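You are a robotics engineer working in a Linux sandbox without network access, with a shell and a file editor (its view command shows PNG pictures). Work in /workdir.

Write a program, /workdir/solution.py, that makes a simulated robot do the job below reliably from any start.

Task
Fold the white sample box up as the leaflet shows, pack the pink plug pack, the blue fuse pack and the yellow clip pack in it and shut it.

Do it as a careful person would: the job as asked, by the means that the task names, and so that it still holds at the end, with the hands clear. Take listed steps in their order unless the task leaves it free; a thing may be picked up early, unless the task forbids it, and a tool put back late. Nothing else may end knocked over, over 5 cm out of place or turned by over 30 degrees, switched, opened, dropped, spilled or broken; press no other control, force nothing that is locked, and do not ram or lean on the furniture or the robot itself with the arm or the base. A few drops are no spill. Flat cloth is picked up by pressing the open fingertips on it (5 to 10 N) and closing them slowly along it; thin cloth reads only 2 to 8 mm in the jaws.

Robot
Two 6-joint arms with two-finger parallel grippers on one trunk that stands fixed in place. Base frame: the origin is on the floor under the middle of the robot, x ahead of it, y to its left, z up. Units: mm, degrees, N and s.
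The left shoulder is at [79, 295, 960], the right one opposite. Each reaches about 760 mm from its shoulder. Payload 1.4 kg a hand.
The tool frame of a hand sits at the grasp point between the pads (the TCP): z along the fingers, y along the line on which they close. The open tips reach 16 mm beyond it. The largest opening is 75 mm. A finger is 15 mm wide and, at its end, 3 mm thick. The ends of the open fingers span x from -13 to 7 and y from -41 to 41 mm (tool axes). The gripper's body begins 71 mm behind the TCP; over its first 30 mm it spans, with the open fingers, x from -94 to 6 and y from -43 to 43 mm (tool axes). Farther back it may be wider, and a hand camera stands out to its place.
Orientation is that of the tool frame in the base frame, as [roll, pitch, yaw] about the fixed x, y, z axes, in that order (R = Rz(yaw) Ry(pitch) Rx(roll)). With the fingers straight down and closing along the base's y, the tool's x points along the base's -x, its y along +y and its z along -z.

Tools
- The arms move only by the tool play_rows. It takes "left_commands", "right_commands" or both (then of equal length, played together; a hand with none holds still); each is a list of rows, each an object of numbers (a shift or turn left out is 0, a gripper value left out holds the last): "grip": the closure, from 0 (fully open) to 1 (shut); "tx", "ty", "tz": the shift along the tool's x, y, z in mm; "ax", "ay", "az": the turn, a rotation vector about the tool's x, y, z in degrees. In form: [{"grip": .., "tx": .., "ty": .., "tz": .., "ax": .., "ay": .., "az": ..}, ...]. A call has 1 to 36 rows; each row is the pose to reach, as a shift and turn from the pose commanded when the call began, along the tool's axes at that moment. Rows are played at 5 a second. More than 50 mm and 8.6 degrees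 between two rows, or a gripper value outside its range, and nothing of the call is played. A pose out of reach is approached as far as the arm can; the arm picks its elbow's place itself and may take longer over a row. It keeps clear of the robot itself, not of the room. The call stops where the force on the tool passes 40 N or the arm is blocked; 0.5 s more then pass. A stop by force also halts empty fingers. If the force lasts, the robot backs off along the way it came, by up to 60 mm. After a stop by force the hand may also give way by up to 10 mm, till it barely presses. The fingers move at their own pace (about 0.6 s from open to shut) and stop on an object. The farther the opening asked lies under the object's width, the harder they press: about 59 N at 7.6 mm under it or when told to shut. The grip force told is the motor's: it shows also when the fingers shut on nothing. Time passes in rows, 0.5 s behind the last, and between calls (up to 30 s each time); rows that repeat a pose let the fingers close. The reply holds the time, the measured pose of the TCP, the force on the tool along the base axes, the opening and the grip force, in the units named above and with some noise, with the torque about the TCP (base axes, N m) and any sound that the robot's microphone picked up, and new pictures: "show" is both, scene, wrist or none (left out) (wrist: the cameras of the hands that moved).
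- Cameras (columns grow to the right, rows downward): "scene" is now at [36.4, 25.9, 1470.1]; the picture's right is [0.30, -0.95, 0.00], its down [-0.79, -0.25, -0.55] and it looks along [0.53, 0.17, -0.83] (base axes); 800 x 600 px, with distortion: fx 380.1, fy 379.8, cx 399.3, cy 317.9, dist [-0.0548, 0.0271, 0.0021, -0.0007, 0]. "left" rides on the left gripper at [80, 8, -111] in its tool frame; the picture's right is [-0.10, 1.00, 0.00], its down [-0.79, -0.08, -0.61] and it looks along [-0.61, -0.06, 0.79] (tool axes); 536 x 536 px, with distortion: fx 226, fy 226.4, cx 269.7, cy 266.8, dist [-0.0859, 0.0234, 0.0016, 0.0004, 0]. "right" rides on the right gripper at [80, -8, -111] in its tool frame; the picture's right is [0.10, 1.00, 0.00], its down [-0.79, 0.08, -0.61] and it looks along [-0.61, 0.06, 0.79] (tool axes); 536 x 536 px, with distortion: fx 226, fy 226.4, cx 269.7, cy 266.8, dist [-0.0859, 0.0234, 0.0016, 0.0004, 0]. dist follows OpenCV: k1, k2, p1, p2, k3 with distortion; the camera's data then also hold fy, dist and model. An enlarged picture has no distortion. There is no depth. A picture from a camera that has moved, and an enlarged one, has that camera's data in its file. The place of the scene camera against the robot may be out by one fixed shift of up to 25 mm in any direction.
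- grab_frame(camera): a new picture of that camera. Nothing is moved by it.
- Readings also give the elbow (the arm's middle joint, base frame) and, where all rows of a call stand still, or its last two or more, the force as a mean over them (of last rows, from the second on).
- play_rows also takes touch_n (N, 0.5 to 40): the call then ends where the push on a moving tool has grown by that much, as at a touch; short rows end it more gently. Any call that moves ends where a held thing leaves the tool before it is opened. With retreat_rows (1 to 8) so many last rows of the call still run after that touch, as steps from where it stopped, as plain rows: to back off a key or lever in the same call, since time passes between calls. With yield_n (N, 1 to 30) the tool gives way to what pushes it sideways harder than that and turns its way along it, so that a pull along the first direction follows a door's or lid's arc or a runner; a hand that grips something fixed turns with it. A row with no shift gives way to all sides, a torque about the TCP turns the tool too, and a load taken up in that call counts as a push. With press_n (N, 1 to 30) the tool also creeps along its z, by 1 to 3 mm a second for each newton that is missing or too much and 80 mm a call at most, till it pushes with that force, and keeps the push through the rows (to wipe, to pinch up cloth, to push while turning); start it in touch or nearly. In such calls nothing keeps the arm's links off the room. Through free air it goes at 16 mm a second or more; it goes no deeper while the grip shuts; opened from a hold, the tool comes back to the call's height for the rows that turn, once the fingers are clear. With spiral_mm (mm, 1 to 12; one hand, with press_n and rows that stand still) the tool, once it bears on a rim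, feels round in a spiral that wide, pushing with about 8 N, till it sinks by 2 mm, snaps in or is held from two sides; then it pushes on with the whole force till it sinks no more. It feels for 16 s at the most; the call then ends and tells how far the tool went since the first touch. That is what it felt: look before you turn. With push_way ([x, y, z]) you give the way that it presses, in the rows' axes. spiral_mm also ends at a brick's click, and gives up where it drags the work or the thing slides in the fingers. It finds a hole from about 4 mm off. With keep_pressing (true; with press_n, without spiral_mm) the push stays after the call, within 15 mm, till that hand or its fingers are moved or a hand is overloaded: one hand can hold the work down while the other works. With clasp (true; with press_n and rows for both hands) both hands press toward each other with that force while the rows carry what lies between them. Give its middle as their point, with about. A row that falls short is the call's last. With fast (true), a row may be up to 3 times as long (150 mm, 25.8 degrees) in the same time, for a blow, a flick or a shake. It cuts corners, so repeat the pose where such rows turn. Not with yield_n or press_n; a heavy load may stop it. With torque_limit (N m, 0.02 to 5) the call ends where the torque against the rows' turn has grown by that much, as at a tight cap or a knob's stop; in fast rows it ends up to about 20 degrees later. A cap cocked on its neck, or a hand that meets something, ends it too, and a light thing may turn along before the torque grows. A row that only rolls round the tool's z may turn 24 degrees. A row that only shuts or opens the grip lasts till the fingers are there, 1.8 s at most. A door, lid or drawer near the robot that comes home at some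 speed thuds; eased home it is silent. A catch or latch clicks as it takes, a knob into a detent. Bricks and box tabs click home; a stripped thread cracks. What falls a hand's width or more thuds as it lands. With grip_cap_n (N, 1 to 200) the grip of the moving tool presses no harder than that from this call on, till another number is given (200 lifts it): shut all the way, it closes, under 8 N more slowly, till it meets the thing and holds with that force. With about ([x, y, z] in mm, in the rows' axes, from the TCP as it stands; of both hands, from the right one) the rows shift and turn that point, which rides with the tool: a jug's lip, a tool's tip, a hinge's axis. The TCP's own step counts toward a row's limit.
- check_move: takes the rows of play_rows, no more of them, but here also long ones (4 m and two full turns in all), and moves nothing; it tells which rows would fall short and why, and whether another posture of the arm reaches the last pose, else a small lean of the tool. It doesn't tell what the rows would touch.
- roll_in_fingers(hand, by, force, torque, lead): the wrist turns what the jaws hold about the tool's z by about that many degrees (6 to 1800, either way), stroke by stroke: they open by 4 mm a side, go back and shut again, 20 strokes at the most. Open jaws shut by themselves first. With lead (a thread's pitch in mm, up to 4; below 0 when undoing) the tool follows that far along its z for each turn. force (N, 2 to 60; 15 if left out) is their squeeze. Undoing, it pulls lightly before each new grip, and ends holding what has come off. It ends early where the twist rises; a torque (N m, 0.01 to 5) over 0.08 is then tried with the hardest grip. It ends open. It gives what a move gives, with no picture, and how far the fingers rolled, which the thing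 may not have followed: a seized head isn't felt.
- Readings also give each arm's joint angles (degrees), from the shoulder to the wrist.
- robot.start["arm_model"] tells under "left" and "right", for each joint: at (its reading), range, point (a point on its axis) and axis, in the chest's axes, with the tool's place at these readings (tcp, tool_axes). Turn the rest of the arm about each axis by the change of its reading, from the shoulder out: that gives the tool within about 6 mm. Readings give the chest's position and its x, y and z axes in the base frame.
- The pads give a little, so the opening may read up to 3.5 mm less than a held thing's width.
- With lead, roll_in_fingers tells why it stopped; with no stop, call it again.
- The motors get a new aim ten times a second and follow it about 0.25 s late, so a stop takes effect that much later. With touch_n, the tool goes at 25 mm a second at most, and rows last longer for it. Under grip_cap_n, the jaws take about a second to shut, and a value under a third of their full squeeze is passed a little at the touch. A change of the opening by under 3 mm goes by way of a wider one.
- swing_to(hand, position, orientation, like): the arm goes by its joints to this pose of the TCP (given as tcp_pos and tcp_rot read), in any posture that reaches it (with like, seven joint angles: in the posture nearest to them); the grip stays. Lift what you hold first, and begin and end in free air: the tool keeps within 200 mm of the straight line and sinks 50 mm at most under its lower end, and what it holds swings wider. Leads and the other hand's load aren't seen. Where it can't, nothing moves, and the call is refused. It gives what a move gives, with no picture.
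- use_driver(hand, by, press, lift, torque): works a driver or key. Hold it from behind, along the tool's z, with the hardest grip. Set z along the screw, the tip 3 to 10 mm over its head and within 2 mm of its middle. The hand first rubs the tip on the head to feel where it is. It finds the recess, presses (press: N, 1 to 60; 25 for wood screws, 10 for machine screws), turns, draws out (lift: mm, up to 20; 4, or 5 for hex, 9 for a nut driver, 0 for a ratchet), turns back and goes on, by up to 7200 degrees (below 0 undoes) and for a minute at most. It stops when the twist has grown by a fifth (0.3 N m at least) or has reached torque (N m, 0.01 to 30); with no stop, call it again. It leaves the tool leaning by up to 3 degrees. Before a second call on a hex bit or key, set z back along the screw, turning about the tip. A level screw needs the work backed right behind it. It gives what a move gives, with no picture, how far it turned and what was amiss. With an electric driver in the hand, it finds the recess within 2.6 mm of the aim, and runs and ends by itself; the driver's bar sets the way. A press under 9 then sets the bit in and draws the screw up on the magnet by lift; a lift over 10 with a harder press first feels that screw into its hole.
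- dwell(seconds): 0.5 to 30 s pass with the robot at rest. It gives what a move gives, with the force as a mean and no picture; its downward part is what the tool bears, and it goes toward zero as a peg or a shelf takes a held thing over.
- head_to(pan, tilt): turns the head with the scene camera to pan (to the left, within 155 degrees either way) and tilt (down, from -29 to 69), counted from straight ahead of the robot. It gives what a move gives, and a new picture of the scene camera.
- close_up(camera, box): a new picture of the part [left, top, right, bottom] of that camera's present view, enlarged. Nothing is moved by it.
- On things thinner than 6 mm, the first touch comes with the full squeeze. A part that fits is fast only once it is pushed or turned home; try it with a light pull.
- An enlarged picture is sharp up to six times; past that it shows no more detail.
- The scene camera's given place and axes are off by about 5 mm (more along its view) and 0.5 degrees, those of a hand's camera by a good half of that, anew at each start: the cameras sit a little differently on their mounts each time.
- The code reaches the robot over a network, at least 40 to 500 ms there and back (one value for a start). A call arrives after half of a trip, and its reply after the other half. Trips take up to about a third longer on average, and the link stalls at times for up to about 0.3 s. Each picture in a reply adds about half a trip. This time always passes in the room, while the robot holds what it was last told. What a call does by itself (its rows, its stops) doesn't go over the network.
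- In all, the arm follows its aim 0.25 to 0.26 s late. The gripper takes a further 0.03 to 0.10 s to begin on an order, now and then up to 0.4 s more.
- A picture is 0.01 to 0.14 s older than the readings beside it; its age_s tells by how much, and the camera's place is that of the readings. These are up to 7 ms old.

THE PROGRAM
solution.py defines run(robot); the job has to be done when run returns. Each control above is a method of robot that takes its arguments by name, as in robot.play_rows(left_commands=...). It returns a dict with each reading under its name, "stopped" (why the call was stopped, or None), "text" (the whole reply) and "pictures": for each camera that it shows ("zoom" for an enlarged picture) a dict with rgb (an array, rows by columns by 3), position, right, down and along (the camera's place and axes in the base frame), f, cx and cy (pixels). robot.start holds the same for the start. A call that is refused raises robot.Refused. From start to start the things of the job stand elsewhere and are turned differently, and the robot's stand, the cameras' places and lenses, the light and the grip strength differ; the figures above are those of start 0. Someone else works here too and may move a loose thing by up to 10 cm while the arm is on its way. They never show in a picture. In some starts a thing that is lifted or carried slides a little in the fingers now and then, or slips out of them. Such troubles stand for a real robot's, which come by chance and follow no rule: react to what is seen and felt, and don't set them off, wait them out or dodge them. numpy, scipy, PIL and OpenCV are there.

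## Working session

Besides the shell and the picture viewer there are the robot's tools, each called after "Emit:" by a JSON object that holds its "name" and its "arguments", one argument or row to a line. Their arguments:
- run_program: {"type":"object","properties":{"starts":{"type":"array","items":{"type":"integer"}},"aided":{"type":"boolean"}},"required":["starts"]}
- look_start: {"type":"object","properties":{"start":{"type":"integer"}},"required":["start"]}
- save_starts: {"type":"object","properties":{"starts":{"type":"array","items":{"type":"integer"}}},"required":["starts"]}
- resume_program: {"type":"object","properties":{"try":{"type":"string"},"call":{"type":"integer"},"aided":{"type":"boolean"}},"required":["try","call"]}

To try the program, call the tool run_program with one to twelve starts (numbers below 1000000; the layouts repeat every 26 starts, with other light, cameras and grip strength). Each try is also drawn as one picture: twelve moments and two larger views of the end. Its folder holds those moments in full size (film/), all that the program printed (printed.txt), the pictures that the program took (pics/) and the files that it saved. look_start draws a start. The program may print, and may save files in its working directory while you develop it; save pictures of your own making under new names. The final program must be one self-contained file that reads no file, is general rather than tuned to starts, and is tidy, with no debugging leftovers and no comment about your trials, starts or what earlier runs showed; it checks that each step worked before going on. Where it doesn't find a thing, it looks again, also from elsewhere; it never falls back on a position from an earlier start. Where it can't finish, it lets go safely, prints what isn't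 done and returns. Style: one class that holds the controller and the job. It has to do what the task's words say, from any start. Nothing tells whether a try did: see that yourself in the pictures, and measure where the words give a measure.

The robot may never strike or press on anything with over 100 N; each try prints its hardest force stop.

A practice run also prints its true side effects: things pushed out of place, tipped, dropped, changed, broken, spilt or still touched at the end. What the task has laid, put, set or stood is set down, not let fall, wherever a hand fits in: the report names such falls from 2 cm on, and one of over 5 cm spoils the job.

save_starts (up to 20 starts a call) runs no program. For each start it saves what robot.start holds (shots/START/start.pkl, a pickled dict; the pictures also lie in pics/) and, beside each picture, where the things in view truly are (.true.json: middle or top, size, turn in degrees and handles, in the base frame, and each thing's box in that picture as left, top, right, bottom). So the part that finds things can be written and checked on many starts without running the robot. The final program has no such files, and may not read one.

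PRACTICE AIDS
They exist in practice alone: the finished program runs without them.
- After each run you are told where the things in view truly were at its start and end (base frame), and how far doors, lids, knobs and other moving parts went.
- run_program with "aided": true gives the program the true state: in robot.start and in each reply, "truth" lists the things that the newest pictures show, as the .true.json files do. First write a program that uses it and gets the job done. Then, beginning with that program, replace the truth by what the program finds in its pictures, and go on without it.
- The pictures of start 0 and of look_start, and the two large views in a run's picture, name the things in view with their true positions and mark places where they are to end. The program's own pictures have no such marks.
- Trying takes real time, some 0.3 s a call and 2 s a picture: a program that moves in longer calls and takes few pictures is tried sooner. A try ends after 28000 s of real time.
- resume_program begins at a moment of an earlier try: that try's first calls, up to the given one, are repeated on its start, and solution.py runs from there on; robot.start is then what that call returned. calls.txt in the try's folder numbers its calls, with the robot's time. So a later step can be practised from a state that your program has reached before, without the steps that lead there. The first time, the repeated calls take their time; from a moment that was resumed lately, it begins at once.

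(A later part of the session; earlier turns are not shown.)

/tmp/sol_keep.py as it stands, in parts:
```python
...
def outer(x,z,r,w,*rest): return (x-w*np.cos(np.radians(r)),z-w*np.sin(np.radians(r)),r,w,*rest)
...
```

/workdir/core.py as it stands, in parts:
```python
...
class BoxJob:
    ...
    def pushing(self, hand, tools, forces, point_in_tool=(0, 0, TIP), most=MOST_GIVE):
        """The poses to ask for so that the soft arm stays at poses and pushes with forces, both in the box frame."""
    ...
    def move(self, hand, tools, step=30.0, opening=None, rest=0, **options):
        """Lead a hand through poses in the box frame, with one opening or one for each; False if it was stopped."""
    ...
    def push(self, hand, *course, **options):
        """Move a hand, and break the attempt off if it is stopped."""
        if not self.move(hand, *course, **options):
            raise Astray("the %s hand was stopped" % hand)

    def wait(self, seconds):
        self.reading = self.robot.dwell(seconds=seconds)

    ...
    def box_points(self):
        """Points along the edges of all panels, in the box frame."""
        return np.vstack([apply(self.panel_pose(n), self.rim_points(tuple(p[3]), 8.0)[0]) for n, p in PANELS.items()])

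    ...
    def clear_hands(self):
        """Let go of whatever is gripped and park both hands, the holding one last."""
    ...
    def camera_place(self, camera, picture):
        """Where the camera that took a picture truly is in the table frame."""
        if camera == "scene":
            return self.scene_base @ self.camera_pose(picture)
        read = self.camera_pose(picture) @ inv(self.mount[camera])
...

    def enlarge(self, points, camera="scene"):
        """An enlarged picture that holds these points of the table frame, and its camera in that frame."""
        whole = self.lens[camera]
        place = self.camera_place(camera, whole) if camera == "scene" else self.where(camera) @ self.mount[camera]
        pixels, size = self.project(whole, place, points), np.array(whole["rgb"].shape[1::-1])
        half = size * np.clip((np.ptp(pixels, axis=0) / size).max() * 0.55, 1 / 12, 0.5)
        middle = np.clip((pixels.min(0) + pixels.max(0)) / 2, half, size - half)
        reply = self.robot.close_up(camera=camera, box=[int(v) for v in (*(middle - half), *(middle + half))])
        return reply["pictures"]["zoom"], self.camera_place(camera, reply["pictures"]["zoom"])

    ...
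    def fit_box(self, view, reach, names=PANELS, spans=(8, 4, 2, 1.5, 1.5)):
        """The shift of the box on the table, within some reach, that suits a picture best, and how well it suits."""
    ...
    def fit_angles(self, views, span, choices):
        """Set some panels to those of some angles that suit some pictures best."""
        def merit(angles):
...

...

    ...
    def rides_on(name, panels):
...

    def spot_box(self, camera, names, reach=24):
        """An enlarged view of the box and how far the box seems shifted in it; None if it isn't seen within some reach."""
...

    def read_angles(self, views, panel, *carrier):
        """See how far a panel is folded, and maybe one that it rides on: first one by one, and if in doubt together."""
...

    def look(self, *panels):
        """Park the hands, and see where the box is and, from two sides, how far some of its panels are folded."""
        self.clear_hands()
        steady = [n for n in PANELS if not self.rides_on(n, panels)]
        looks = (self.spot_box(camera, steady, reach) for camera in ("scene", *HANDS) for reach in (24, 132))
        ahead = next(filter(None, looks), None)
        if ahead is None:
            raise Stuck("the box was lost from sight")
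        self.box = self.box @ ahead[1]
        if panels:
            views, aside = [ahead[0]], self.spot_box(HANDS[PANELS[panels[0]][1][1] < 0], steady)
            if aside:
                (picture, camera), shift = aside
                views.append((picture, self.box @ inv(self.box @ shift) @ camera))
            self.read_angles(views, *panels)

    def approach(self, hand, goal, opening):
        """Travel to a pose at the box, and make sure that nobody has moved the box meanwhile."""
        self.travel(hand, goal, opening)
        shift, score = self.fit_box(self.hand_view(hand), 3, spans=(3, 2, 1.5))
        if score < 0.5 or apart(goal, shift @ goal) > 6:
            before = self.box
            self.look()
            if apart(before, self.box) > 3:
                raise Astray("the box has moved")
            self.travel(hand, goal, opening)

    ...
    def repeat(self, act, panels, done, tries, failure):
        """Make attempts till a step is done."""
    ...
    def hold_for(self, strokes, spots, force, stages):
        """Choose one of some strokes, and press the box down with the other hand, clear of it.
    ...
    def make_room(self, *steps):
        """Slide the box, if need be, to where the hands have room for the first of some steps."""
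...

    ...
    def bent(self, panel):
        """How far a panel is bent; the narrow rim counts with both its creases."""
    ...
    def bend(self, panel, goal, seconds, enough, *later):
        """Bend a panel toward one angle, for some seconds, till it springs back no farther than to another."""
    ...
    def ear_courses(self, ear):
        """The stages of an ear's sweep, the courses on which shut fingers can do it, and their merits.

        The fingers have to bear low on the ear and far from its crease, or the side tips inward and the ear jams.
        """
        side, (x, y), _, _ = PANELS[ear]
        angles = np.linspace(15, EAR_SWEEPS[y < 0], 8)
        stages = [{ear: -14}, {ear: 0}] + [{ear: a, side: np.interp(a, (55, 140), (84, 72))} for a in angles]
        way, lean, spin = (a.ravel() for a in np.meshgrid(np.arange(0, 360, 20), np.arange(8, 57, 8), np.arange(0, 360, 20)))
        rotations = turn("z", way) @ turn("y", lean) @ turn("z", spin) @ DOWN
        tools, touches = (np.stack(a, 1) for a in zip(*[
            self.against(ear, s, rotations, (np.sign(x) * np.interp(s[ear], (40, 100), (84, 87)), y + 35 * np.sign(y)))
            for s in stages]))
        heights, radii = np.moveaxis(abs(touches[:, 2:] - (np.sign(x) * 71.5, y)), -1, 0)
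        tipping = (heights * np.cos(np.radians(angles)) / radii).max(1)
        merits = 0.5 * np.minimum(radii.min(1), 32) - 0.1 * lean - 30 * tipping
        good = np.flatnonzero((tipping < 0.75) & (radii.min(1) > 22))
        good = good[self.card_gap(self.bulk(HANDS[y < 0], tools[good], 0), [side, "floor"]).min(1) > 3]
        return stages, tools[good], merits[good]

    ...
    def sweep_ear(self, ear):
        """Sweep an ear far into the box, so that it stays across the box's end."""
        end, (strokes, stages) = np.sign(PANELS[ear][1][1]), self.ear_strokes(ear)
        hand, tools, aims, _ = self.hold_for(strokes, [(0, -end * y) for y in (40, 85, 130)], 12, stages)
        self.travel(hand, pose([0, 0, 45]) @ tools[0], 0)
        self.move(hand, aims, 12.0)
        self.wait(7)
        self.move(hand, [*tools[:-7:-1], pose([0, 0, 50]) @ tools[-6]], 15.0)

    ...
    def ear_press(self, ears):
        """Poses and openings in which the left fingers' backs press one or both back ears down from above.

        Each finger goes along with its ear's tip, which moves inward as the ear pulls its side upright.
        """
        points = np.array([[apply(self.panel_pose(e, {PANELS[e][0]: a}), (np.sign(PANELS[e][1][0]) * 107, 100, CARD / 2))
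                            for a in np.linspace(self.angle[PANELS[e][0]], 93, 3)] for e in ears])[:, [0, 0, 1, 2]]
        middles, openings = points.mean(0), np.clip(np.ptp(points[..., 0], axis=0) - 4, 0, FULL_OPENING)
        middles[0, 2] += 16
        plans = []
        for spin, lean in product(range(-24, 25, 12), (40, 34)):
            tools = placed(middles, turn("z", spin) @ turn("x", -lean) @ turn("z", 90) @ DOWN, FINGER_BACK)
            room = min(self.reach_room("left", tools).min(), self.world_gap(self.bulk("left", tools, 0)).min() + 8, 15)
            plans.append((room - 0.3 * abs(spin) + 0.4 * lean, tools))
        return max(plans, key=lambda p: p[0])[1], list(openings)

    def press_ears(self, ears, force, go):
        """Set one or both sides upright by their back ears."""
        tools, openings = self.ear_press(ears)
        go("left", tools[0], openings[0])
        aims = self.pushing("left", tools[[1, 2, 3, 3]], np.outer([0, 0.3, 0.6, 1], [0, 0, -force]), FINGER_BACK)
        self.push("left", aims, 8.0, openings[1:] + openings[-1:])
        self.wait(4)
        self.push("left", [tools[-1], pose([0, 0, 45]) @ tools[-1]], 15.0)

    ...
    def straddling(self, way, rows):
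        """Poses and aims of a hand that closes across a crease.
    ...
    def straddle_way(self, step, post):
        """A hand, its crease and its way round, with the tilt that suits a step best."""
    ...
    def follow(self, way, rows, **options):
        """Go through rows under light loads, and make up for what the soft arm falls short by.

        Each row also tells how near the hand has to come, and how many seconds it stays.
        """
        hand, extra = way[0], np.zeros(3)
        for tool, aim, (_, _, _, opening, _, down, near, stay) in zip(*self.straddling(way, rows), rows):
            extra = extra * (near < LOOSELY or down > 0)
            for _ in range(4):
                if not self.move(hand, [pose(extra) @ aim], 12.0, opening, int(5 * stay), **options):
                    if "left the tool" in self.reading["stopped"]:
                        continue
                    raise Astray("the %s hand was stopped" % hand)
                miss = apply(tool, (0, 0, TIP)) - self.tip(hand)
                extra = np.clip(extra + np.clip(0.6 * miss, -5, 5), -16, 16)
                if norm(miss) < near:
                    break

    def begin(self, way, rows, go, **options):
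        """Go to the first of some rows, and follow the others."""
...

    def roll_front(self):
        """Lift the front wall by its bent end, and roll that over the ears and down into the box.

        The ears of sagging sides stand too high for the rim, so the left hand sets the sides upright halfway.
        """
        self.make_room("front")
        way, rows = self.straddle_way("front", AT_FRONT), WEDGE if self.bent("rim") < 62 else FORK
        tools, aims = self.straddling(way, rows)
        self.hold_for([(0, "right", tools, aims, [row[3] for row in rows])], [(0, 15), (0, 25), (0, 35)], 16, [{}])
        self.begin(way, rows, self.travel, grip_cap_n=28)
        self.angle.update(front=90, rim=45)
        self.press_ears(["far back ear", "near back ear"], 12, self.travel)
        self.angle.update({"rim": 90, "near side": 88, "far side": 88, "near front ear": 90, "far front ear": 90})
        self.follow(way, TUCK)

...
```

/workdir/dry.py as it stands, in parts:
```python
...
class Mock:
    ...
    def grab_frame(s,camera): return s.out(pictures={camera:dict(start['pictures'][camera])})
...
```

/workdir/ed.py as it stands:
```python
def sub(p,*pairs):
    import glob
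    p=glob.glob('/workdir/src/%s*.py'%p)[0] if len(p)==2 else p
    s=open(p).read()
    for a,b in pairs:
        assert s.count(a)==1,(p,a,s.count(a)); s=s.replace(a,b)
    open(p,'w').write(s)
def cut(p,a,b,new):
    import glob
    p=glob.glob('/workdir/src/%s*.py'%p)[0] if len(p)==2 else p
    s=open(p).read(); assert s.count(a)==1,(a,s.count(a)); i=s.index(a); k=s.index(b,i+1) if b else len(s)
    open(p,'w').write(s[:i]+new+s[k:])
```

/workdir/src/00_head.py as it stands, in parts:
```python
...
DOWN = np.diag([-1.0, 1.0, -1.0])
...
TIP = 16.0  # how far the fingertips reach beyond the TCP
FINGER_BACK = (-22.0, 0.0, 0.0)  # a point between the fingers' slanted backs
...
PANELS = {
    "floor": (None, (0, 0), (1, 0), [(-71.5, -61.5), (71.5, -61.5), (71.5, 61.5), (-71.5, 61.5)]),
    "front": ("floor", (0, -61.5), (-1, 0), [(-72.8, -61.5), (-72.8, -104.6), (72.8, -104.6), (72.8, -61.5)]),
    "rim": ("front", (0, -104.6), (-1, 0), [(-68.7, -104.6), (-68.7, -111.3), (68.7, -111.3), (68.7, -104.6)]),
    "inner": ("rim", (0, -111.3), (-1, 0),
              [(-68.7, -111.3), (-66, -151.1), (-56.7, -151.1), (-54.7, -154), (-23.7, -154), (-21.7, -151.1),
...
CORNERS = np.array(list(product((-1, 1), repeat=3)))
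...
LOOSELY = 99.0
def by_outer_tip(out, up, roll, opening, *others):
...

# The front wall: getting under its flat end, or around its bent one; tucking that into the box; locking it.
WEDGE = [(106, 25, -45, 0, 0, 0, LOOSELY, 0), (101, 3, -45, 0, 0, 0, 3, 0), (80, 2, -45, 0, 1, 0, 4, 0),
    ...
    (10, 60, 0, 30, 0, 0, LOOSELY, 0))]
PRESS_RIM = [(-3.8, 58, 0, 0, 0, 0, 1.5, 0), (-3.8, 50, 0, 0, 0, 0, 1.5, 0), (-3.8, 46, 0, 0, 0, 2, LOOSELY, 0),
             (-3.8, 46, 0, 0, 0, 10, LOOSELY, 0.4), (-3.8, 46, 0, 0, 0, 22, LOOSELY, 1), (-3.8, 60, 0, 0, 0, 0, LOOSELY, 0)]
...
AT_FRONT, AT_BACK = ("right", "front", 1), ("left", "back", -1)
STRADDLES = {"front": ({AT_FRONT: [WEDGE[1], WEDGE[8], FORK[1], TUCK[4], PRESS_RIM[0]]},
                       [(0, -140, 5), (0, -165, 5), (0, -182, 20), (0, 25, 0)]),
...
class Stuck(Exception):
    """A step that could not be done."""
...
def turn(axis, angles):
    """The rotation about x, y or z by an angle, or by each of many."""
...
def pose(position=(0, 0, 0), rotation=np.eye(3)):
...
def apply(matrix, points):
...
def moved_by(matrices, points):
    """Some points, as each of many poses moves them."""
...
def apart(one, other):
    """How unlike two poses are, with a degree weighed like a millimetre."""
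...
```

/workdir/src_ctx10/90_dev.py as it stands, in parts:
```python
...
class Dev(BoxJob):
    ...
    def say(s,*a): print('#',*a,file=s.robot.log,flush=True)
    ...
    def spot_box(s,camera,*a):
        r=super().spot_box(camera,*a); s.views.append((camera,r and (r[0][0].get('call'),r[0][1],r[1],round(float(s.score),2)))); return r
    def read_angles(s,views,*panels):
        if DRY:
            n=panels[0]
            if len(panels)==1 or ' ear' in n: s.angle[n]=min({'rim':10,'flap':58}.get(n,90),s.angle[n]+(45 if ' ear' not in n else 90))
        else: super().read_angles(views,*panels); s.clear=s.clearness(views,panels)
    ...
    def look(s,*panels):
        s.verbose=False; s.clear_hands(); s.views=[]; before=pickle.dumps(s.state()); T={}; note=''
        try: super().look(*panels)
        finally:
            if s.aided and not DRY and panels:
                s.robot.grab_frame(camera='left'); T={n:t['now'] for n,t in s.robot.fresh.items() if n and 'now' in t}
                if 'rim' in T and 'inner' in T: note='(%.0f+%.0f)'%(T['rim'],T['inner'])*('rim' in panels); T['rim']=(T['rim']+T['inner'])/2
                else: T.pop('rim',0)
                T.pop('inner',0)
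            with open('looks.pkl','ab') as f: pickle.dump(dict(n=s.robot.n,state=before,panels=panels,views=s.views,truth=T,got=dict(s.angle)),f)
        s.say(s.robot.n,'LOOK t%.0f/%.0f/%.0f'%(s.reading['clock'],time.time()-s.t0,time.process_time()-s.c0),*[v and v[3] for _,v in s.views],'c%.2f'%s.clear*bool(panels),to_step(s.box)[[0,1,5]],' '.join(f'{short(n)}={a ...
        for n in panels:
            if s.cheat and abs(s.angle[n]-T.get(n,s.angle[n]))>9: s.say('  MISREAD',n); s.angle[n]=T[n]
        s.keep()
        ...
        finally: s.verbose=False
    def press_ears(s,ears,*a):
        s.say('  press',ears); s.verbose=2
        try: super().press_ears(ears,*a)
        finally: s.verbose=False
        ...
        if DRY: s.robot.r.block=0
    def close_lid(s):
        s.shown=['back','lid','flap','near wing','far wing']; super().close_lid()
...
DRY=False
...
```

```bash
cd /workdir; ./tr 072_start11 218 226 | ./sq; cat src/70_lid.py; grep -n "spot_box\|self.look(\|PARKED\|clearness\|read_angles" src/[0-8]*.py | cut -c1-150; cat build.py; sed -n 1,200p src/60_packs.py
```

```text
219 glance 0.58 [-0.6 -0.6 0 ]  | follow right [-18 56 -22 25 2 8]
226 r [4.6 -164.9 3.6] F [-3 -1 2] w0 f0 r3 i23 E82 84 S79 77  | 
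    # ---------------------------------------------------------------- the lid

    def lid_rise(self):
        """By how many degrees the lid stands open."""
        return 180 - self.angle["back"] - self.angle["lid"]

    def turn_lid(self, front, back):
        """Turn the back wall and the lid over the box, till the flap is a little above the front wall."""
        if self.lid_rise() > 75:
            self.begin(front, TIP_BOX, self.approach, grip_cap_n=40)
            if not 4 < self.reading["right_gripper_width"] < 15:
                raise Astray("the box's front wall was missed")
            self.angle["back"] += 14
            self.begin(back, TURN_LID[:4], self.travel)
            self.angle.update(back=60, lid=30)
            self.follow(front, HOLD_BOX)
            self.follow(back, TURN_LID[4:-2])
            self.follow(front, STOP_FRONT)
        else:
            self.begin(front, [TAKE_FLAP[0], STOP_FRONT[-1]], self.approach, grip_cap_n=40)
            self.begin(back, TURN_LID[-5:-2], self.travel)
        self.follow(back, TURN_LID[-2:])

    def close_lid(self):
        """Turn the lid over, tuck its flap behind the front wall and press it flush; the sprung flap keeps it shut."""
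        front, back = self.straddle_way("lid", AT_FRONT), self.straddle_way("lid", AT_BACK)
        if self.lid_rise() < 16:
            self.begin(front, PRESS_LID[-1:] + PRESS_LID[2:], self.approach)
        else:
            self.turn_lid(front, back)
            self.follow(front, TAKE_FLAP)
            self.follow(back, STOP_BACK)
            self.holder = "left"
            self.follow(front, [(out - 2 * min(self.setbacks, 2), *rest) for out, *rest in FOLD_FLAP] + PRESS_LID)
            self.follow(back, STOP_BACK[-3:0:-1])
            self.holder = None
        self.angle.update(back=87, lid=93, flap=87)

    def shut_box(self):
        self.repeat(self.close_lid, ["lid", "back"], lambda: self.lid_rise() < 3, 6, "the lid would not stay shut")

src/00_head.py:224:PARKED = {"left": pose([230, 430, 1000], turn("z", -35) @ DOWN), "right": pose([230, -430, 1000], turn("z", 42) @ DOWN)}
src/15_room.py:99:        parked = self.inverse(hand, PARKED[hand]) + self.joint_error[hand]
src/15_room.py:114:        if norm(self.command[hand][:3, 3] - PARKED[hand][:3, 3]) > 30:
src/15_room.py:115:            self.travel(hand, inv(self.box) @ self.true_pose(hand, PARKED[hand]), self.opening[hand], np.inf)
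src/25_look.py:100:    def spot_box(self, camera, names, reach=24):
src/25_look.py:106:    def read_angles(self, views, panel, *carrier):
src/25_look.py:114:        if carrier and self.clearness(views, [panel, *carrier]) < 0.25:
src/25_look.py:119:    def clearness(self, views, panels):
src/25_look.py:129:        looks = (self.spot_box(camera, steady, reach) for camera in ("scene", *HANDS) for reach in (24, 132))
src/25_look.py:135:            views, aside = [ahead[0]], self.spot_box(HANDS[PANELS[panels[0]][1][1] < 0], steady)
src/25_look.py:139:            self.read_angles(views, *panels)
src/25_look.py:147:            self.look()
src/25_look.py:158:        self.look(*panels)
src/80_job.py:5:            self.swing(hand, PARKED[hand])
import sys,glob,base64
parts=sorted(glob.glob('src/[0-8]*.py'))
src=''.join(open(p).read() for p in parts)
if len(sys.argv)>1:
    src+='\n'+open('src/90_dev.py').read()
    src+='\nSTATE=%r\n'%(base64.b64encode(open(sys.argv[2],'rb').read()).decode() if len(sys.argv)>2 else None)
    import time; src+='BUILT=%d; LIMIT=62\n'%time.time()
    src+=open(sys.argv[1]).read()
    src+='''
_run=run
def run(robot):
    try: _run(robot)
    except Stuck as e: print('STUCK',e)
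'''
else: src=src.rstrip()+'\n\n\ndef run(robot):\n    BoxJob(robot).run()\n'
compile(src,'solution.py','exec')
open('solution.py','w').write(src)
open('core.py','w').write(''.join(open(p).read() for p in parts))
    # ---------------------------------------------------------------- the packs

    def patches(self, picture, mixes):
        """The outlines of the patches of a colour in a picture, drawn more and less strictly."""
        strength = (cv2.GaussianBlur(self.balanced(picture), (0, 0), 1.0) @ np.transpose(mixes)).min(2)
        for least in (0.11, 0.18, 0.28):
            mask = cv2.morphologyEx((strength > least).astype(np.uint8), cv2.MORPH_CLOSE, np.ones((3, 3)))
            mask = cv2.morphologyEx(mask, cv2.MORPH_OPEN, np.ones((5, 5)))
            yield from (cv2.convexHull(o)[:, 0] for o in cv2.findContours(mask, cv2.RETR_LIST, cv2.CHAIN_APPROX_SIMPLE)[0])

    def fit_pack(self, view, outline, size):
        """By how much a pack of some size misses an outline at best, and its place then.

        The lower part of the pack may be hidden by a wall of the box.
        """
        picture, camera = view
        ways = turn("z", np.arange(0, 360, 10))[:, :2, 0].T
        ray = camera[:3, :3] @ [*((outline.min(0) + outline.max(0)) / 2 - (picture["cx"], picture["cy"])), picture["f"]]
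        middle = camera[:3, 3] + ray * (size[2] / 2 - camera[2, 3]) / ray[2]
        height = size[2] / 2 + CARD * (outside(PANELS["floor"][3], apply(inv(self.box), middle)) < 0)
        scale = (middle - camera[:3, 3]) @ camera[:3, 2] / picture["f"]
        if not 600 < cv2.contourArea(outline) * scale * abs(scale) < 5000:
            return np.inf, None

        def misfit(guess):
            x, y, yaw, hidden = guess
            corners = np.maximum(CORNERS * size / 2, (-99, -99, min(abs(hidden), size[2]) - size[2] / 2))
            pixels = self.project(picture, camera, corners @ turn("z", yaw).T + (x, y, height))
            return np.r_[((pixels @ ways).max(0) - (outline @ ways).max(0)) * scale, 0.3 * hidden]

        fit = min((least_squares(misfit, [*middle[:2], yaw, 2], max_nfev=25) for yaw in (10, 70, 130)), key=lambda f: f.cost)
        return np.sqrt((fit.fun ** 2).mean()), pose([*fit.x[:2], height], turn("z", fit.x[2]))

    def spot_pack(self, view, name, within=np.inf, most_miss=2.4):
        """Find a pack in a view, lying flat or on edge within some way of its last place; False if it isn't there."""
        (length, width, depth), mixes = PACKS[name]
        last, fits = self.packs.get(name, [pose()])[0], []
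        for outline in self.patches(view[0], mixes):
            for doubt, size in ((0, (length, width, depth)), (0.7, (length, depth, width))):
                miss, place = self.fit_pack(view, outline, np.array(size))
                doubt += miss < np.inf and 0.02 * max(-place[1, 3] - CROWDED_BEYOND - 15, 0)
                if miss + doubt < most_miss and norm((place - last)[:2, 3]) < within:
                    around = pose(rotation=turn("z", 180 * (place[:3, 0] @ last[:3, 0] < 0)))
                    fits.append((miss + doubt, place @ around, np.array(size)))
        if fits:
            self.packs[name] = min(fits, key=lambda f: f[0])[1:]
        return bool(fits)

    def find_packs(self, names):
        """Look for some packs where they were last or before the box, then all around it, then from either side."""
        around = [(x, y, 0) for x in (-230, 230) for y in (-450, 260)]
        likely = np.vstack([apply(self.packs[n][0], CORNERS * (50, 50, 10)) if n in self.packs else
                            [(x, y, 0) for x in (-200, 200) for y in (-380, -120)] for n in names])
        for most_miss in (2.4, 4.5):
            for points, camera in ((likely, "scene"), (around, "scene"), (around, "right"), (around, "left")):
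                view = self.enlarge(points, camera)
                names = [n for n in names if not self.spot_pack(view, n, most_miss=most_miss)]
                if not names:
                    return
        if set(names) - self.set_down:
            raise Stuck("the %s was not found" % names[0])

    def stowed(self, name):
        place, size = self.packs[name]
        return outside(STOWAGE, apply(inv(self.box) @ place, CORNERS * size / 2)).max() < 0

    def grasp_room(self, hand, name, tools, width):
        """How much room a hand has around a pack, at some poses and over them."""
        bulk = self.bulk(hand, tools, width + 12)
        others = self.pack_gap(bulk[0], [n for n in PACKS if n != name]) - bulk[1]
        _, y, z = np.moveaxis(apply(self.box, bulk[0]), -1, 0)
        crowd = np.max([y + CROWDED_BEYOND, z - CROWD_HEIGHT, 48 - norm(bulk[0][..., :2] - tools[:, None, :2, 3], axis=-1)], 0)
        return np.min([self.hand_room(hand, tools, width), self.hand_room(hand, pose([0, 0, 55]) @ tools, width),
                       (crowd - bulk[1]).min(-1) + 4, 2 * others.min(-1) + 4, 2 * self.card_gap(bulk, self.raised())], 0)

    def plan_carry(self, name, start, goals):
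        """The best way to bring a pack from a place to one of some others: its merit, hand, grasp, width and goal."""
        size = self.packs[name][1]
        spin, lean, tilt = (a.ravel() for a in np.meshgrid((0, 180, 90, 270), range(-24, 43, 6), (0, -7, 7)))
        rotations, widths = turn("z", spin) @ turn("x", tilt) @ turn("y", -lean) @ DOWN, np.where(spin % 180, size[0], size[1])
        lowest = (rotations[:, 2] @ [(7, -6), (0, 0), (7, 7)]).min(1)
        grasps = placed(np.outer(4 - size[2] / 2 - lowest + 0.4 * abs(tilt), (0, 0, 1)), rotations, (-2, 0, TIP - 7))
        costs = 0.08 * abs(lean) + 0.5 * abs(tilt) + 0.3 * (widths - size[1])
        plans, goals = [], np.concatenate([goals, goals @ pose(rotation=turn("z", 180))])
        for hand in HANDS:
            picks = self.grasp_room(hand, name, start @ grasps, size[1])
            picks[spin % 180 > 0] = self.grasp_room(hand, name, start @ grasps[spin % 180 > 0], size[0])
            for k in np.argsort(costs - np.minimum(picks, 14)):
                if not plans or min(picks[k], 14) - costs[k] > plans[-1][0]:
                    merits = np.minimum(self.grasp_room(hand, name, goals @ grasps[k], widths[k]), min(picks[k], 14)) - costs[k]
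                    if not plans or merits.max() > plans[-1][0]:
                        plans.append((merits.max(), hand, grasps[k], widths[k], goals[merits.argmax()]))
        return plans[-1]

    def berth(self, name, mirror):
        x, y, yaw = BERTHS[name]
        return pose([x * mirror[0], y * mirror[1], CARD + self.packs[name][1][2] / 2], turn("z", yaw))[None]

    def stowing_trouble(self, mirror):
        """How hard it would be to bring the packs to their berths, mirrored so."""
        packs, trouble = dict(self.packs), 0
        for name in PACKS:
            merit, *_, goal = self.plan_carry(name, inv(self.box) @ packs[name][0], self.berth(name, mirror))
            self.packs[name], trouble = (self.box @ goal, packs[name][1]), trouble + np.exp(-merit / 6)
        self.packs = packs
        return trouble

    def plan_stow(self, name, mirror):
        """The way to carry a pack to its berth or, if no hand can, to a free spot before the box."""
        (place, size), berth = self.packs[name], self.berth(name, mirror)
        start, others = inv(self.box) @ place, [n for n in PACKS if n != name]
        plans = [self.plan_carry(name, start, berth)]
        for x, y, yaw in product((-70, 0, 70), (-125, -160), range(0, 180, 30)) if plans[0][0] < -7 else ():
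            spot = pose([x, y, size[2] / 2], turn("z", yaw))
            if outside(self.ground, apply(self.box, spot[:3, 3])) < -15 and self.pack_gap(spot[:3, 3], others) > 42:
                merit, *plan = self.plan_carry(name, start, spot[None])
                plans.append((min(merit, self.plan_carry(name, spot, berth)[0]) - 3, *plan))
        return max(plans, key=lambda p: p[0])[1:]

    def take_pack(self, name, hand, grasp, width):
        """Look at a pack from close by, and grip it."""
        def tool(back):
            return inv(self.box) @ self.packs[name][0] @ grasp @ pose([0, 0, -back])

        size = self.packs[name][1]
        self.travel(hand, tool(55), FULL_OPENING, 4)
        if not (self.spot_pack(self.hand_view(hand), name, 14) or self.setbacks) or any(size != self.packs[name][1]):
            raise Astray("the %s is not where it was" % name)
        inside = outside(PANELS["floor"][3], tool(0)[:3, 3]) < 0
        self.push(hand, [tool(55), tool(24)], 15.0, min(width + (11 if inside else 18), FULL_OPENING))
        self.settle(hand, 1.5)
        self.set_down.discard(name)
        self.push(hand, [tool(0)], 8.0)
        self.push(hand, [], opening=0, rest=5, grip_cap_n=25)
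        if not -6 < self.reading[hand + "_gripper_width"] - width < 4:
            raise Astray("the %s was missed" % name)

    @staticmethod
    def lifted(places):
        """Places of a pack as it is carried: low over the table, and just over the box's walls."""
        heights = np.interp(outside(PANELS["floor"][3], places[..., :3, 3]), (55, 85), (56, 28))
        return pose(np.multiply.outer(heights, (0, 0, 1))) @ places

    def convey(self, hand, grasp, start, goal):
        """Carry a pack from one place to above another, turning it the way that the wrist allows."""
        shares, yaw = np.linspace(0, 1, 13), to_step(inv(start) @ goal)[5]
        middles = start[:3, 3] + np.outer(shares, (goal - start)[:3, 3])
        ways = [self.lifted(pose(middles, turn("z", shares * a) @ start[:3, :3])) @ grasp
                for a in (yaw, yaw - np.copysign(360, yaw))]
        self.push(hand, max(ways, key=lambda w: self.reach_room(hand, w).min()), 20.0)

    def put_down(self, hand, grasp, width, goal):
        """Lower a pack till it bears, and let go of it."""
        for place in (self.lifted(goal), pose([0, 0, 24]) @ goal):
            self.push(hand, [place @ grasp], 12.0)
            self.settle(hand, 2)
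        self.push(hand, [pose([0, 0, 6]) @ goal @ grasp, self.pushing(hand, goal @ grasp, [0, 0, -2])], 7.0)
        if self.reading[hand + "_gripper_width"] < width - 8:
            raise Astray("a pack has slipped out of the hand")
        tool = inv(self.box) @ self.where(hand)
        self.push(hand, [tool], rest=1)
        self.push(hand, [tool] * 4 + [pose([0, 0, 55]) @ tool], 14.0, min(width + 9, FULL_OPENING))

    def carry(self, name, hand, grasp, width, goal):
        """Bring a pack to a goal; if the box isn't where it was by then, bring it back."""
        self.take_pack(name, hand, grasp, width)
        start = inv(self.box) @ self.packs[name][0]
        try:
            self.convey(hand, grasp, start, goal)
            shift, score = self.fit_box(self.hand_view(hand), 6, spans=(4, 3, 2, 1.5))
            if score < 0.35 and not self.setbacks:
                self.convey(hand, grasp, goal, start)
                goal = start
            elif score > 0.5 and apart(goal, shift @ goal) > 4:
                self.box = self.box @ shift
            self.put_down(hand, grasp, width, goal)
        except (Astray, self.robot.Refused):
            if self.reading[hand + "_gripper_width"] > self.opening[hand] + 8:
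                self.move(hand, [pose([0, 0, 4 - self.tip(hand)[2]]) @ inv(self.box) @ self.where(hand)], 8.0)
            raise
        self.packs[name] = self.box @ goal, self.packs[name][1]
        self.set_down.add(name)

    def stow(self, name, mirror):
        def done():
            self.find_packs([n for n in PACKS if n == name or not self.stowed(n)])
            return name in self.set_down and self.stowed(name)

        self.repeat(lambda: self.carry(name, *self.plan_stow(name, mirror)), [], done, 6, None)
        if not self.stowed(name):
            raise Stuck("the %s could not be packed" % name)

    def pack_box(self):
        self.make_room("lid")
        self.find_packs(list(PACKS))
        mirror = min(product((1, -1), repeat=2), key=self.stowing_trouble)
        for name in PACKS:
            self.stow(name, mirror)
```

```bash
cd /workdir; python3 - <<'E'
from ed import *
cut('00','# The front wall: getting','PRESS_RIM = ','''# The front wall: getting under its end and lifting it; pushing that end over or, if it is bent far, taking it between
# the fingers; tucking it into the box; squeezing the two walls together; pulling the inner one down into the slots.
WEDGE = [(108, 25, -45, 0, 0, 0, LOOSELY, 0), (102, 4, -45, 0, 0, 0, 3.5, 0), (99, 1, -45, 0, 0, 1.5, LOOSELY, 0),
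         (80, 1, -45, 0, 1, 1, 6, 0), (66, 20, -45, 0, 2.5, -1.5, 12, 0), (56, 38, -42, 0, 3, -1.5, 10, 0),
         (46, 50, -38, 0, 2, -1.5, 10, 0), (31, 61, -34, 0, 2, -1, 10, 0), (14, 68, -30, 0, 2, 0, 10, 0),
         (-4, 68, -28, 0, 2.5, 1, 6, 1), (20, 68, -30, 0, 0, 0, LOOSELY, 0), (64, 62, -35, 0, 0, 0, LOOSELY, 0)]
PUSH_OVER = [(70, 58, -35, 0, 0, 0, LOOSELY, 0), (31, 59, -34, 10, 1, 0, 8, 0), (14, 66, -29, 20, 1.5, 0, 8, 0),
             (-2, 67, -24, 25, 2, 1, 5, 0), (-13, 64, -22, 25, 3, 2.5, 4, 0), (-17, 56, -22, 25, 3, 7, LOOSELY, 0)]
FORK = [by_outer_tip(*row) for row in (
    (85, 50, -48, 20, 0, 0, LOOSELY, 0), (58, 20, -50, 20, 0, 0, 3, 0), (40, 27, -50, 20, 1, 0, 8, 0),
    (25, 33, -50, 20, 1.5, 0, 9, 0), (14, 35, -50, 20, 2.5, 0, 9, 0), (5, 35, -48, 30, 4, 0, 4, 0),
    (3.5, 33, -40, 34, 5, 1, 3, 0), (3.5, 35, -28, 30.5, 3, 7, LOOSELY, 0))]
TUCK = [by_outer_tip(*row) for row in (
    (4, 39, -20, 25, 2, 8, LOOSELY, 1), (3.5, 34, -17, 25, 2, 8, LOOSELY, 1), (3.5, 28, -10, 28.2, 2, 8, LOOSELY, 1),
    (3.5, 19, 0, 28.2, 1.5, 7, LOOSELY, 0.6), (3.5, 10, 0, 28.2, 1, 5, 5, 0.6))]
ASTRIDE = [by_outer_tip(*row) for row in ((10, 66, 0, 40, 0, 0, LOOSELY, 0), (8, 11, 0, 36, 0, 0, 3, 0))]
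SQUEEZE = [by_outer_tip(*row) for row in (
    (3, 11, 0, 25, 0, 0, 3.5, 0), (2.5, 11, 0, 17, 0, 0, LOOSELY, 0.6), (-3, 11, 0, 0, 0, 0, LOOSELY, 1.6))]
PULL_DOWN = [by_outer_tip(*row) for row in (
    (-3, 10, 0, 0, 0, 12, LOOSELY, 0.4), (-3, 7, 0, 0, 0, 26, LOOSELY, 2), (-3, 7, 0, 0, 0, 1, LOOSELY, 0),
    (10, 9, 0, 32, 0, 0, LOOSELY, 0.6), (14, 64, 0, 55, 0, 0, LOOSELY, 0))]
''')
sub('00',("[WEDGE[1], WEDGE[8], FORK[1], TUCK[4], PRESS_RIM[0]]","[WEDGE[1], PUSH_OVER[3], FORK[1], TUCK[4], PRESS_RIM[0]]"),
('''PARKED = {"left": pose([230, 430, 1000], turn("z", -35) @ DOWN), "right": pose([230, -430, 1000], turn("z", 42) @ DOWN)}''',
'''# Out of the scene camera's view; from there the left hand's camera sees the box from its end.
PARKED = {"left": pose([320, 400, 1000], turn("z", -64) @ turn("y", -40) @ DOWN),
          "right": pose([230, -430, 1000], turn("z", 42) @ DOWN)}'''))
sub('50',("extra = np.clip(extra + np.clip(0.6 * miss, -5, 5), -16, 16)","extra = np.clip(extra + np.clip(0.6 * miss, -5, 5) * (1, 1, near < LOOSELY), -16, 16)"))
cut('50','    def roll_front(',None,'''    def lift_front(self):
        """Get under the front wall's bent end and raise the wall; it sinks back about halfway."""
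        self.make_room("front")
        way = self.straddle_way("front", AT_FRONT)
        self.hold_for([(0, "right", *self.straddling(way, WEDGE), [0] * len(WEDGE))], [(0, 15), (0, 25), (0, 35)], 16, [{}])
        self.begin(way, WEDGE, self.travel)
        self.angle["front"] = 46

    def roll_front(self):
        """Roll the front wall's end over the ears and down into the box, till its tabs click into their slots.

        The ears of sagging sides stand too high for the rim, so the left hand keeps the sides upright meanwhile.
        """
        self.make_room("front")
        way, hook = self.straddle_way("front", AT_FRONT), self.bent("rim")
        self.press_ears(["far back ear", "near back ear"], 16)
        self.begin(way, ASTRIDE if hook > 150 else (FORK if hook > 62 else PUSH_OVER) + TUCK, self.travel, grip_cap_n=40)
        self.angle.update({"front": 90, "rim": 90, "near side": 88, "far side": 88, "near front ear": 90, "far front ear": 90})
        self.follow(way, SQUEEZE)
        self.follow(way, PULL_DOWN, grip_cap_n=11)
        self.follow(way, PRESS_RIM)

    def front_locked(self):
        return self.angle["front"] > 80 and self.bent("rim") > 150 and self.clicks >= 2

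    def fold_front(self):
        self.bend("rim", 80, 1, 11, "front")
        self.repeat(self.lift_front, ["rim", "front"], lambda: self.angle["front"] > 35, 3, "the box's front wall would not rise")
        self.repeat(self.roll_front, ["rim", "front"], self.front_locked, 4, "the box's front wall would not lock")

''')
sub('45',("for e in ears])[:, [0, 0, 1, 2]]","for e in ears])[:, [0, 0, 0, 0, 0, 1, 1, 2, 2]]"),
("np.ptp(points[..., 0], axis=0) - 4,","np.ptp(points[..., 0], axis=0) - 3,"),
('''        good = np.flatnonzero((tipping < 0.75) & (radii.min(1) > 22))
''','''        good = np.flatnonzero((tipping < 0.75) & (radii.min(1) > 22) & (moved_by(tools, [(0, 0, TIP)])[..., 2].min((1, 2)) > 7))
'''),
("        self.move(hand, aims, 12.0)\n","        self.push(hand, aims, 12.0)\n"))
cut('45','    def press_ears(',None,'''    def press_ears(self, ears, force):
        """Hold one or both sides upright by their back ears."""
        (above, *tools), openings = self.ear_press(ears)
        self.approach("left", above, openings[0])
        forces = np.outer([0, 0.6, 0.65, 0.7, 0.75, 0.8, 0.9, 1], [0, 0, -force])
        self.push("left", self.pushing("left", np.array(tools), forces, FINGER_BACK), 8.0, openings[1:])
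        self.holder = "left"

    def right_side(self, side):
        """Press a side upright that has sagged while its ears were folded."""
        def act():
            self.press_ears([side.replace("side", "back ear")], 8)
            self.wait(4)

        self.repeat(act, [side], lambda: self.angle[side] >= 75, 2, None)

''')
sub('20',('''        return reply["pictures"]["zoom"], self.camera_place(camera, reply["pictures"]["zoom"])''',
'''        picture = {**reply["pictures"]["zoom"], "on hand": camera != "scene"}
        return picture, self.camera_place(camera, picture)'''))
cut('25','    def spot_box(','    def read_angles(','''    def spot_box(self, camera, names, reach=24):
        """How well the box is seen within some reach of its place, how far it seems shifted, and that enlarged view."""
        view = self.enlarge(np.vstack([apply(self.box, self.box_points()) + c * (reach, reach, 0) for c in CORNERS]), camera)
        shift, score = self.fit_box(view, reach, names)
        return score, shift, view

    def find_box(self, names):
        """Find the box by some of its panels: at its place, else around it, else from elsewhere; a close view of it."""
        for camera in ("scene", "left"):
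            score, shift, view = self.spot_box(camera, names)
            if score < 0.66:
                wider, far_shift, _ = self.spot_box(camera, names, 132)
                if wider > max(score, 0.4) and apart(shift, far_shift) > 8:
                    self.box = self.box @ far_shift
                    score, shift, view = self.spot_box(camera, names)
            if score > 0.4:
                self.box = self.box @ shift
                return view
        raise Stuck("the box was lost from sight")

''')
cut('25','    def look(','    def approach(','''    def look(self, *panels):
        """Park the hands, and see where the box is and, from two sides, how far some of its panels are folded.

        Other panels are read anew if they don't show where they were.
        """
        self.clear_hands()
        steady = [n for n in PANELS if not self.rides_on(n, panels)]
        views = [self.find_box(steady)]
        if panels:
            score, shift, (picture, camera) = self.spot_box("left", steady)
            views += [(picture, self.box @ inv(self.box @ shift) @ camera)] * int(score > 0.5)
            self.read_angles(views, *panels)
            for name in steady:
                if self.angle[name] > 30:
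                    self.fit_angles(views, 2, {name: self.angle[name] + np.r_[-8:9:2]})

''')
sub('60',('(around, "scene"), (around, "right"), (around, "left"))','(around, "scene"), (likely, "left"), (around, "left"))'),("then from either side","then from elsewhere"))
sub('90',("s.views.append((camera,r and (r[0][0].get('call'),r[0][1],r[1],round(float(s.score),2))))","s.views.append((camera,(r[2][0].get('call'),r[2][1],inv(s.box0)@s.box@r[1],round(float(r[0]),2))))"),
("s.views=[]; before=","s.views=[]; s.box0=s.box; before="),
("s.robot.grab_frame(camera='left'); T=","s.robot.grab_frame(camera='scene'); T="),
("def press_ears(s,ears,*a):\n        s.say('  press',ears); s.verbose=2","def press_ears(s,ears,*a):\n        s.say('  press',len(ears)); s.verbose=2*(len(ears)>1)"),
("            if len(panels)==1 or ' ear' in n:","            s.clicks+=2*(s.angle['front']>80)\n            if len(panels)==1 or ' ear' in n:"),
("    def close_lid(s):","""    def fit_angles(s,*a):
        if not DRY: super().fit_angles(*a)
    def fold_front(s):
        try: super().fold_front()
        except Stuck as e: s.say('FRONT FAILED',e); print('FRONT FAILED'); s.look('rim','front'); s.shut_box=lambda:None
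    def close_lid(s):"""))
E
cat dry.py | head -60; ./b f1 - - 'ASTRAY|began|LOOK' | tail -30
```

```text
# dry run of the dev build against a mock robot: catches crashes and row limits
import os,sys,pickle,base64,numpy as np,time
sys.path.insert(0,'/workdir')
import solution as S
from solution import *
start=pickle.load(open('/workdir/shots/7/start.pkl','rb'))
os.makedirs('/tmp/dry',exist_ok=True); os.chdir('/tmp/dry')
class Mock:
    Refused=EOFError; block=0
    def __init__(s):
        s.start=start; st=pickle.loads(base64.b64decode(STATE)) if STATE else None
        s.r=dict(st['saved_reading'] if st else start); s.t=0
        s.cmd=dict(st['command']) if st else {h:pose(start[h+'_tcp_pos'],Rotation.from_euler('xyz',start[h+'_tcp_rot'],degrees=True).as_matrix()) for h in HANDS}
    def out(s,**k):
        for h in HANDS:
            s.r[h+'_tcp_pos']=s.cmd[h][:3,3].tolist(); s.r[h+'_tcp_rot']=Rotation.from_matrix(s.cmd[h][:3,:3]).as_euler('xyz',degrees=True).tolist()
        tr=[dict(name='white sample box '+n,now=45.,centre=[458,42,751],yaw=-5) for n in TN]
        return dict(s.r,text='',stopped=None,truth=tr,clock=round(s.t,1),**k)
    def play_rows(s,**k):
        for h in HANDS:
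            rows=k.get(h+'_commands')
            if not rows: continue
            assert 1<=len(rows)<=36; last=np.eye(4); s.t+=len(rows)/5+.7
            for r in rows:
                P=from_step([r[a] for a in ('tx','ty','tz','ax','ay','az')]); d=to_step(inv(last)@P); last=P
                assert norm(d[:3])<50 and norm(d[3:])<8.6 and 0<=r['grip']<=1,(d,r)
            s.cmd[h]=s.cmd[h]@last; s.r[h+'_gripper_width']=max(s.block,75*(1-r['grip']))
        return s.out()
    def swing_to(s,hand,position,orientation,**k):
        s.cmd[hand]=pose(position,Rotation.from_euler('xyz',orientation,degrees=True).as_matrix()); return s.out()
    def dwell(s,seconds): assert .5<=seconds<=30; s.t+=seconds; return s.out()
    def grab_frame(s,camera): return s.out(pictures={camera:dict(start['pictures'][camera])})
    def head_to(s,**k): return s.grab_frame('scene')
    def close_up(s,camera,box): return s.out(pictures={'zoom':dict(start['pictures'][camera])})
S.DRY=True
t=time.time(); S.run(Mock()); print('dry ok %.0fs'%(time.time()-t))
if len(sys.argv)>1: os.system("grep '^#' log.txt | grep -E '%s' | cut -c1-170"%sys.argv[1])
# began 0 table [458.4  42.5 750.   -4.7]
# 21 LOOK t39/6/6 1.0  [0. 0. 0.]  
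# 37 LOOK t80/8/8 1.0  [0. 0. 0.]  
# 46 LOOK t109/8/8 1.0 1.0 c0.00 [0. 0. 0.] NS=45 
# 57 LOOK t143/8/8 1.0 1.0 c0.00 [0. 0. 0.] NS=90 
# 66 LOOK t166/8/8 1.0 1.0 c0.00 [0. 0. 0.] FS=45 
# 77 LOOK t206/9/9 1.0 1.0 c0.00 [0. 0. 0.] FS=90 
# 91 LOOK t245/10/10 1.0 1.0 c0.00 [0. 0. 0.] FS=90 FBE=90 
# 105 LOOK t285/11/11 1.0 1.0 c0.00 [0. 0. 0.] NS=90 NBE=90 
# 118 LOOK t327/13/14 1.0 1.0 c0.00 [0. 0. 0.] FS=90 FFE=90 
# 132 LOOK t366/14/15 1.0 1.0 c0.00 [0. 0. 0.] NS=90 NFE=90 
# 141 LOOK t388/14/15 1.0 1.0 c0.00 [0. 0. 0.] rim=10 
# 166 LOOK t432/14/16 1.0 1.0 c0.00 [0. 0. 0.] front=46 rim=10 
# 207 LOOK t514/15/16 1.0 1.0 c0.00 [0. 0. 0.] front=90 rim=90 
# 215 LOOK t531/15/16 1.0 1.0 c0.00 [0. 0. 0.] NW=45 
# 225 LOOK t555/15/17 1.0 1.0 c0.00 [0. 0. 0.] NW=90 
# 234 LOOK t583/16/17 1.0 1.0 c0.00 [0. 0. 0.] FW=45 
# 244 LOOK t616/16/17 1.0 1.0 c0.00 [0. 0. 0.] FW=90 
# 253 LOOK t638/16/18 1.0 1.0 c0.00 [0. 0. 0.] flap=45 
# 264 LOOK t661/16/18 1.0 1.0 c0.00 [0. 0. 0.] flap=58 
# 283 LOOK t692/19/21 1.0  [0. 0. 0.]  
# 301 LOOK t720/20/21 1.0  [0. 0. 0.]  
# 318 LOOK t745/20/21 1.0  [0. 0. 0.]  
# 392 LOOK t847/20/22 1.0 1.0 c0.00 [0. 0. 0.] back=87 lid=93 
The box is folded, packed and shut.
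dry ok 20s
```

```bash
cd /workdir; ls; wc -l src/*; cat b; cat exp/f1.py
```

```text
a_.py
b
ba.pkl
ba.py
ba2.py
build.py
cal2.py
core.py
dev.py
dry.py
ed.py
exp
k.py
kin.py
lg
lk.py
log.txt
mont.py
off.py
pics
pl.py
rect.py
replay.py
runs
shots
solution.py
sq
src
src_ctx10
src_ctx6
src_ctx7
src_ctx9
st.py
start0
stiff.py
top.py
tr
vt.py
vt2.py
vt3.py
vt4.py
vt5.py
wm
   269 src/00_head.py
   165 src/10_arm.py
   127 src/15_room.py
   268 src/20_see.py
   189 src/25_look.py
    71 src/30_hold.py
    82 src/35_shift.py
   120 src/40_fold.py
    92 src/45_ears.py
    84 src/50_front.py
   199 src/60_packs.py
    41 src/70_lid.py
    42 src/80_job.py
   139 src/90_dev.py
  1888 total
#!/bin/sh
# ./b eN [run call] [grep]
cd /workdir; rm -f /tmp/dry/*
if [ -n "$2" ] && [ "$2" != - ]; then
 d=$(ls -d runs/$2_*); f=/tmp/state.pkl; python3 -c "
import pickle
g=open('$d/states.pkl','rb'); r=None
try:
    while True:
        k,s=pickle.load(g)
        if k==$3: r=s
except EOFError: open('$f','wb').write(r)
" || exit 1
 python3 build.py exp/$1.py $f
else python3 build.py exp/$1.py; fi && python3 dry.py $4
def run(robot):
    Dev(robot).run()
```

```bash
cd /workdir; ./b f1 - - | tail -5
```

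```text
The box is folded, packed and shut.
dry ok 21s
```

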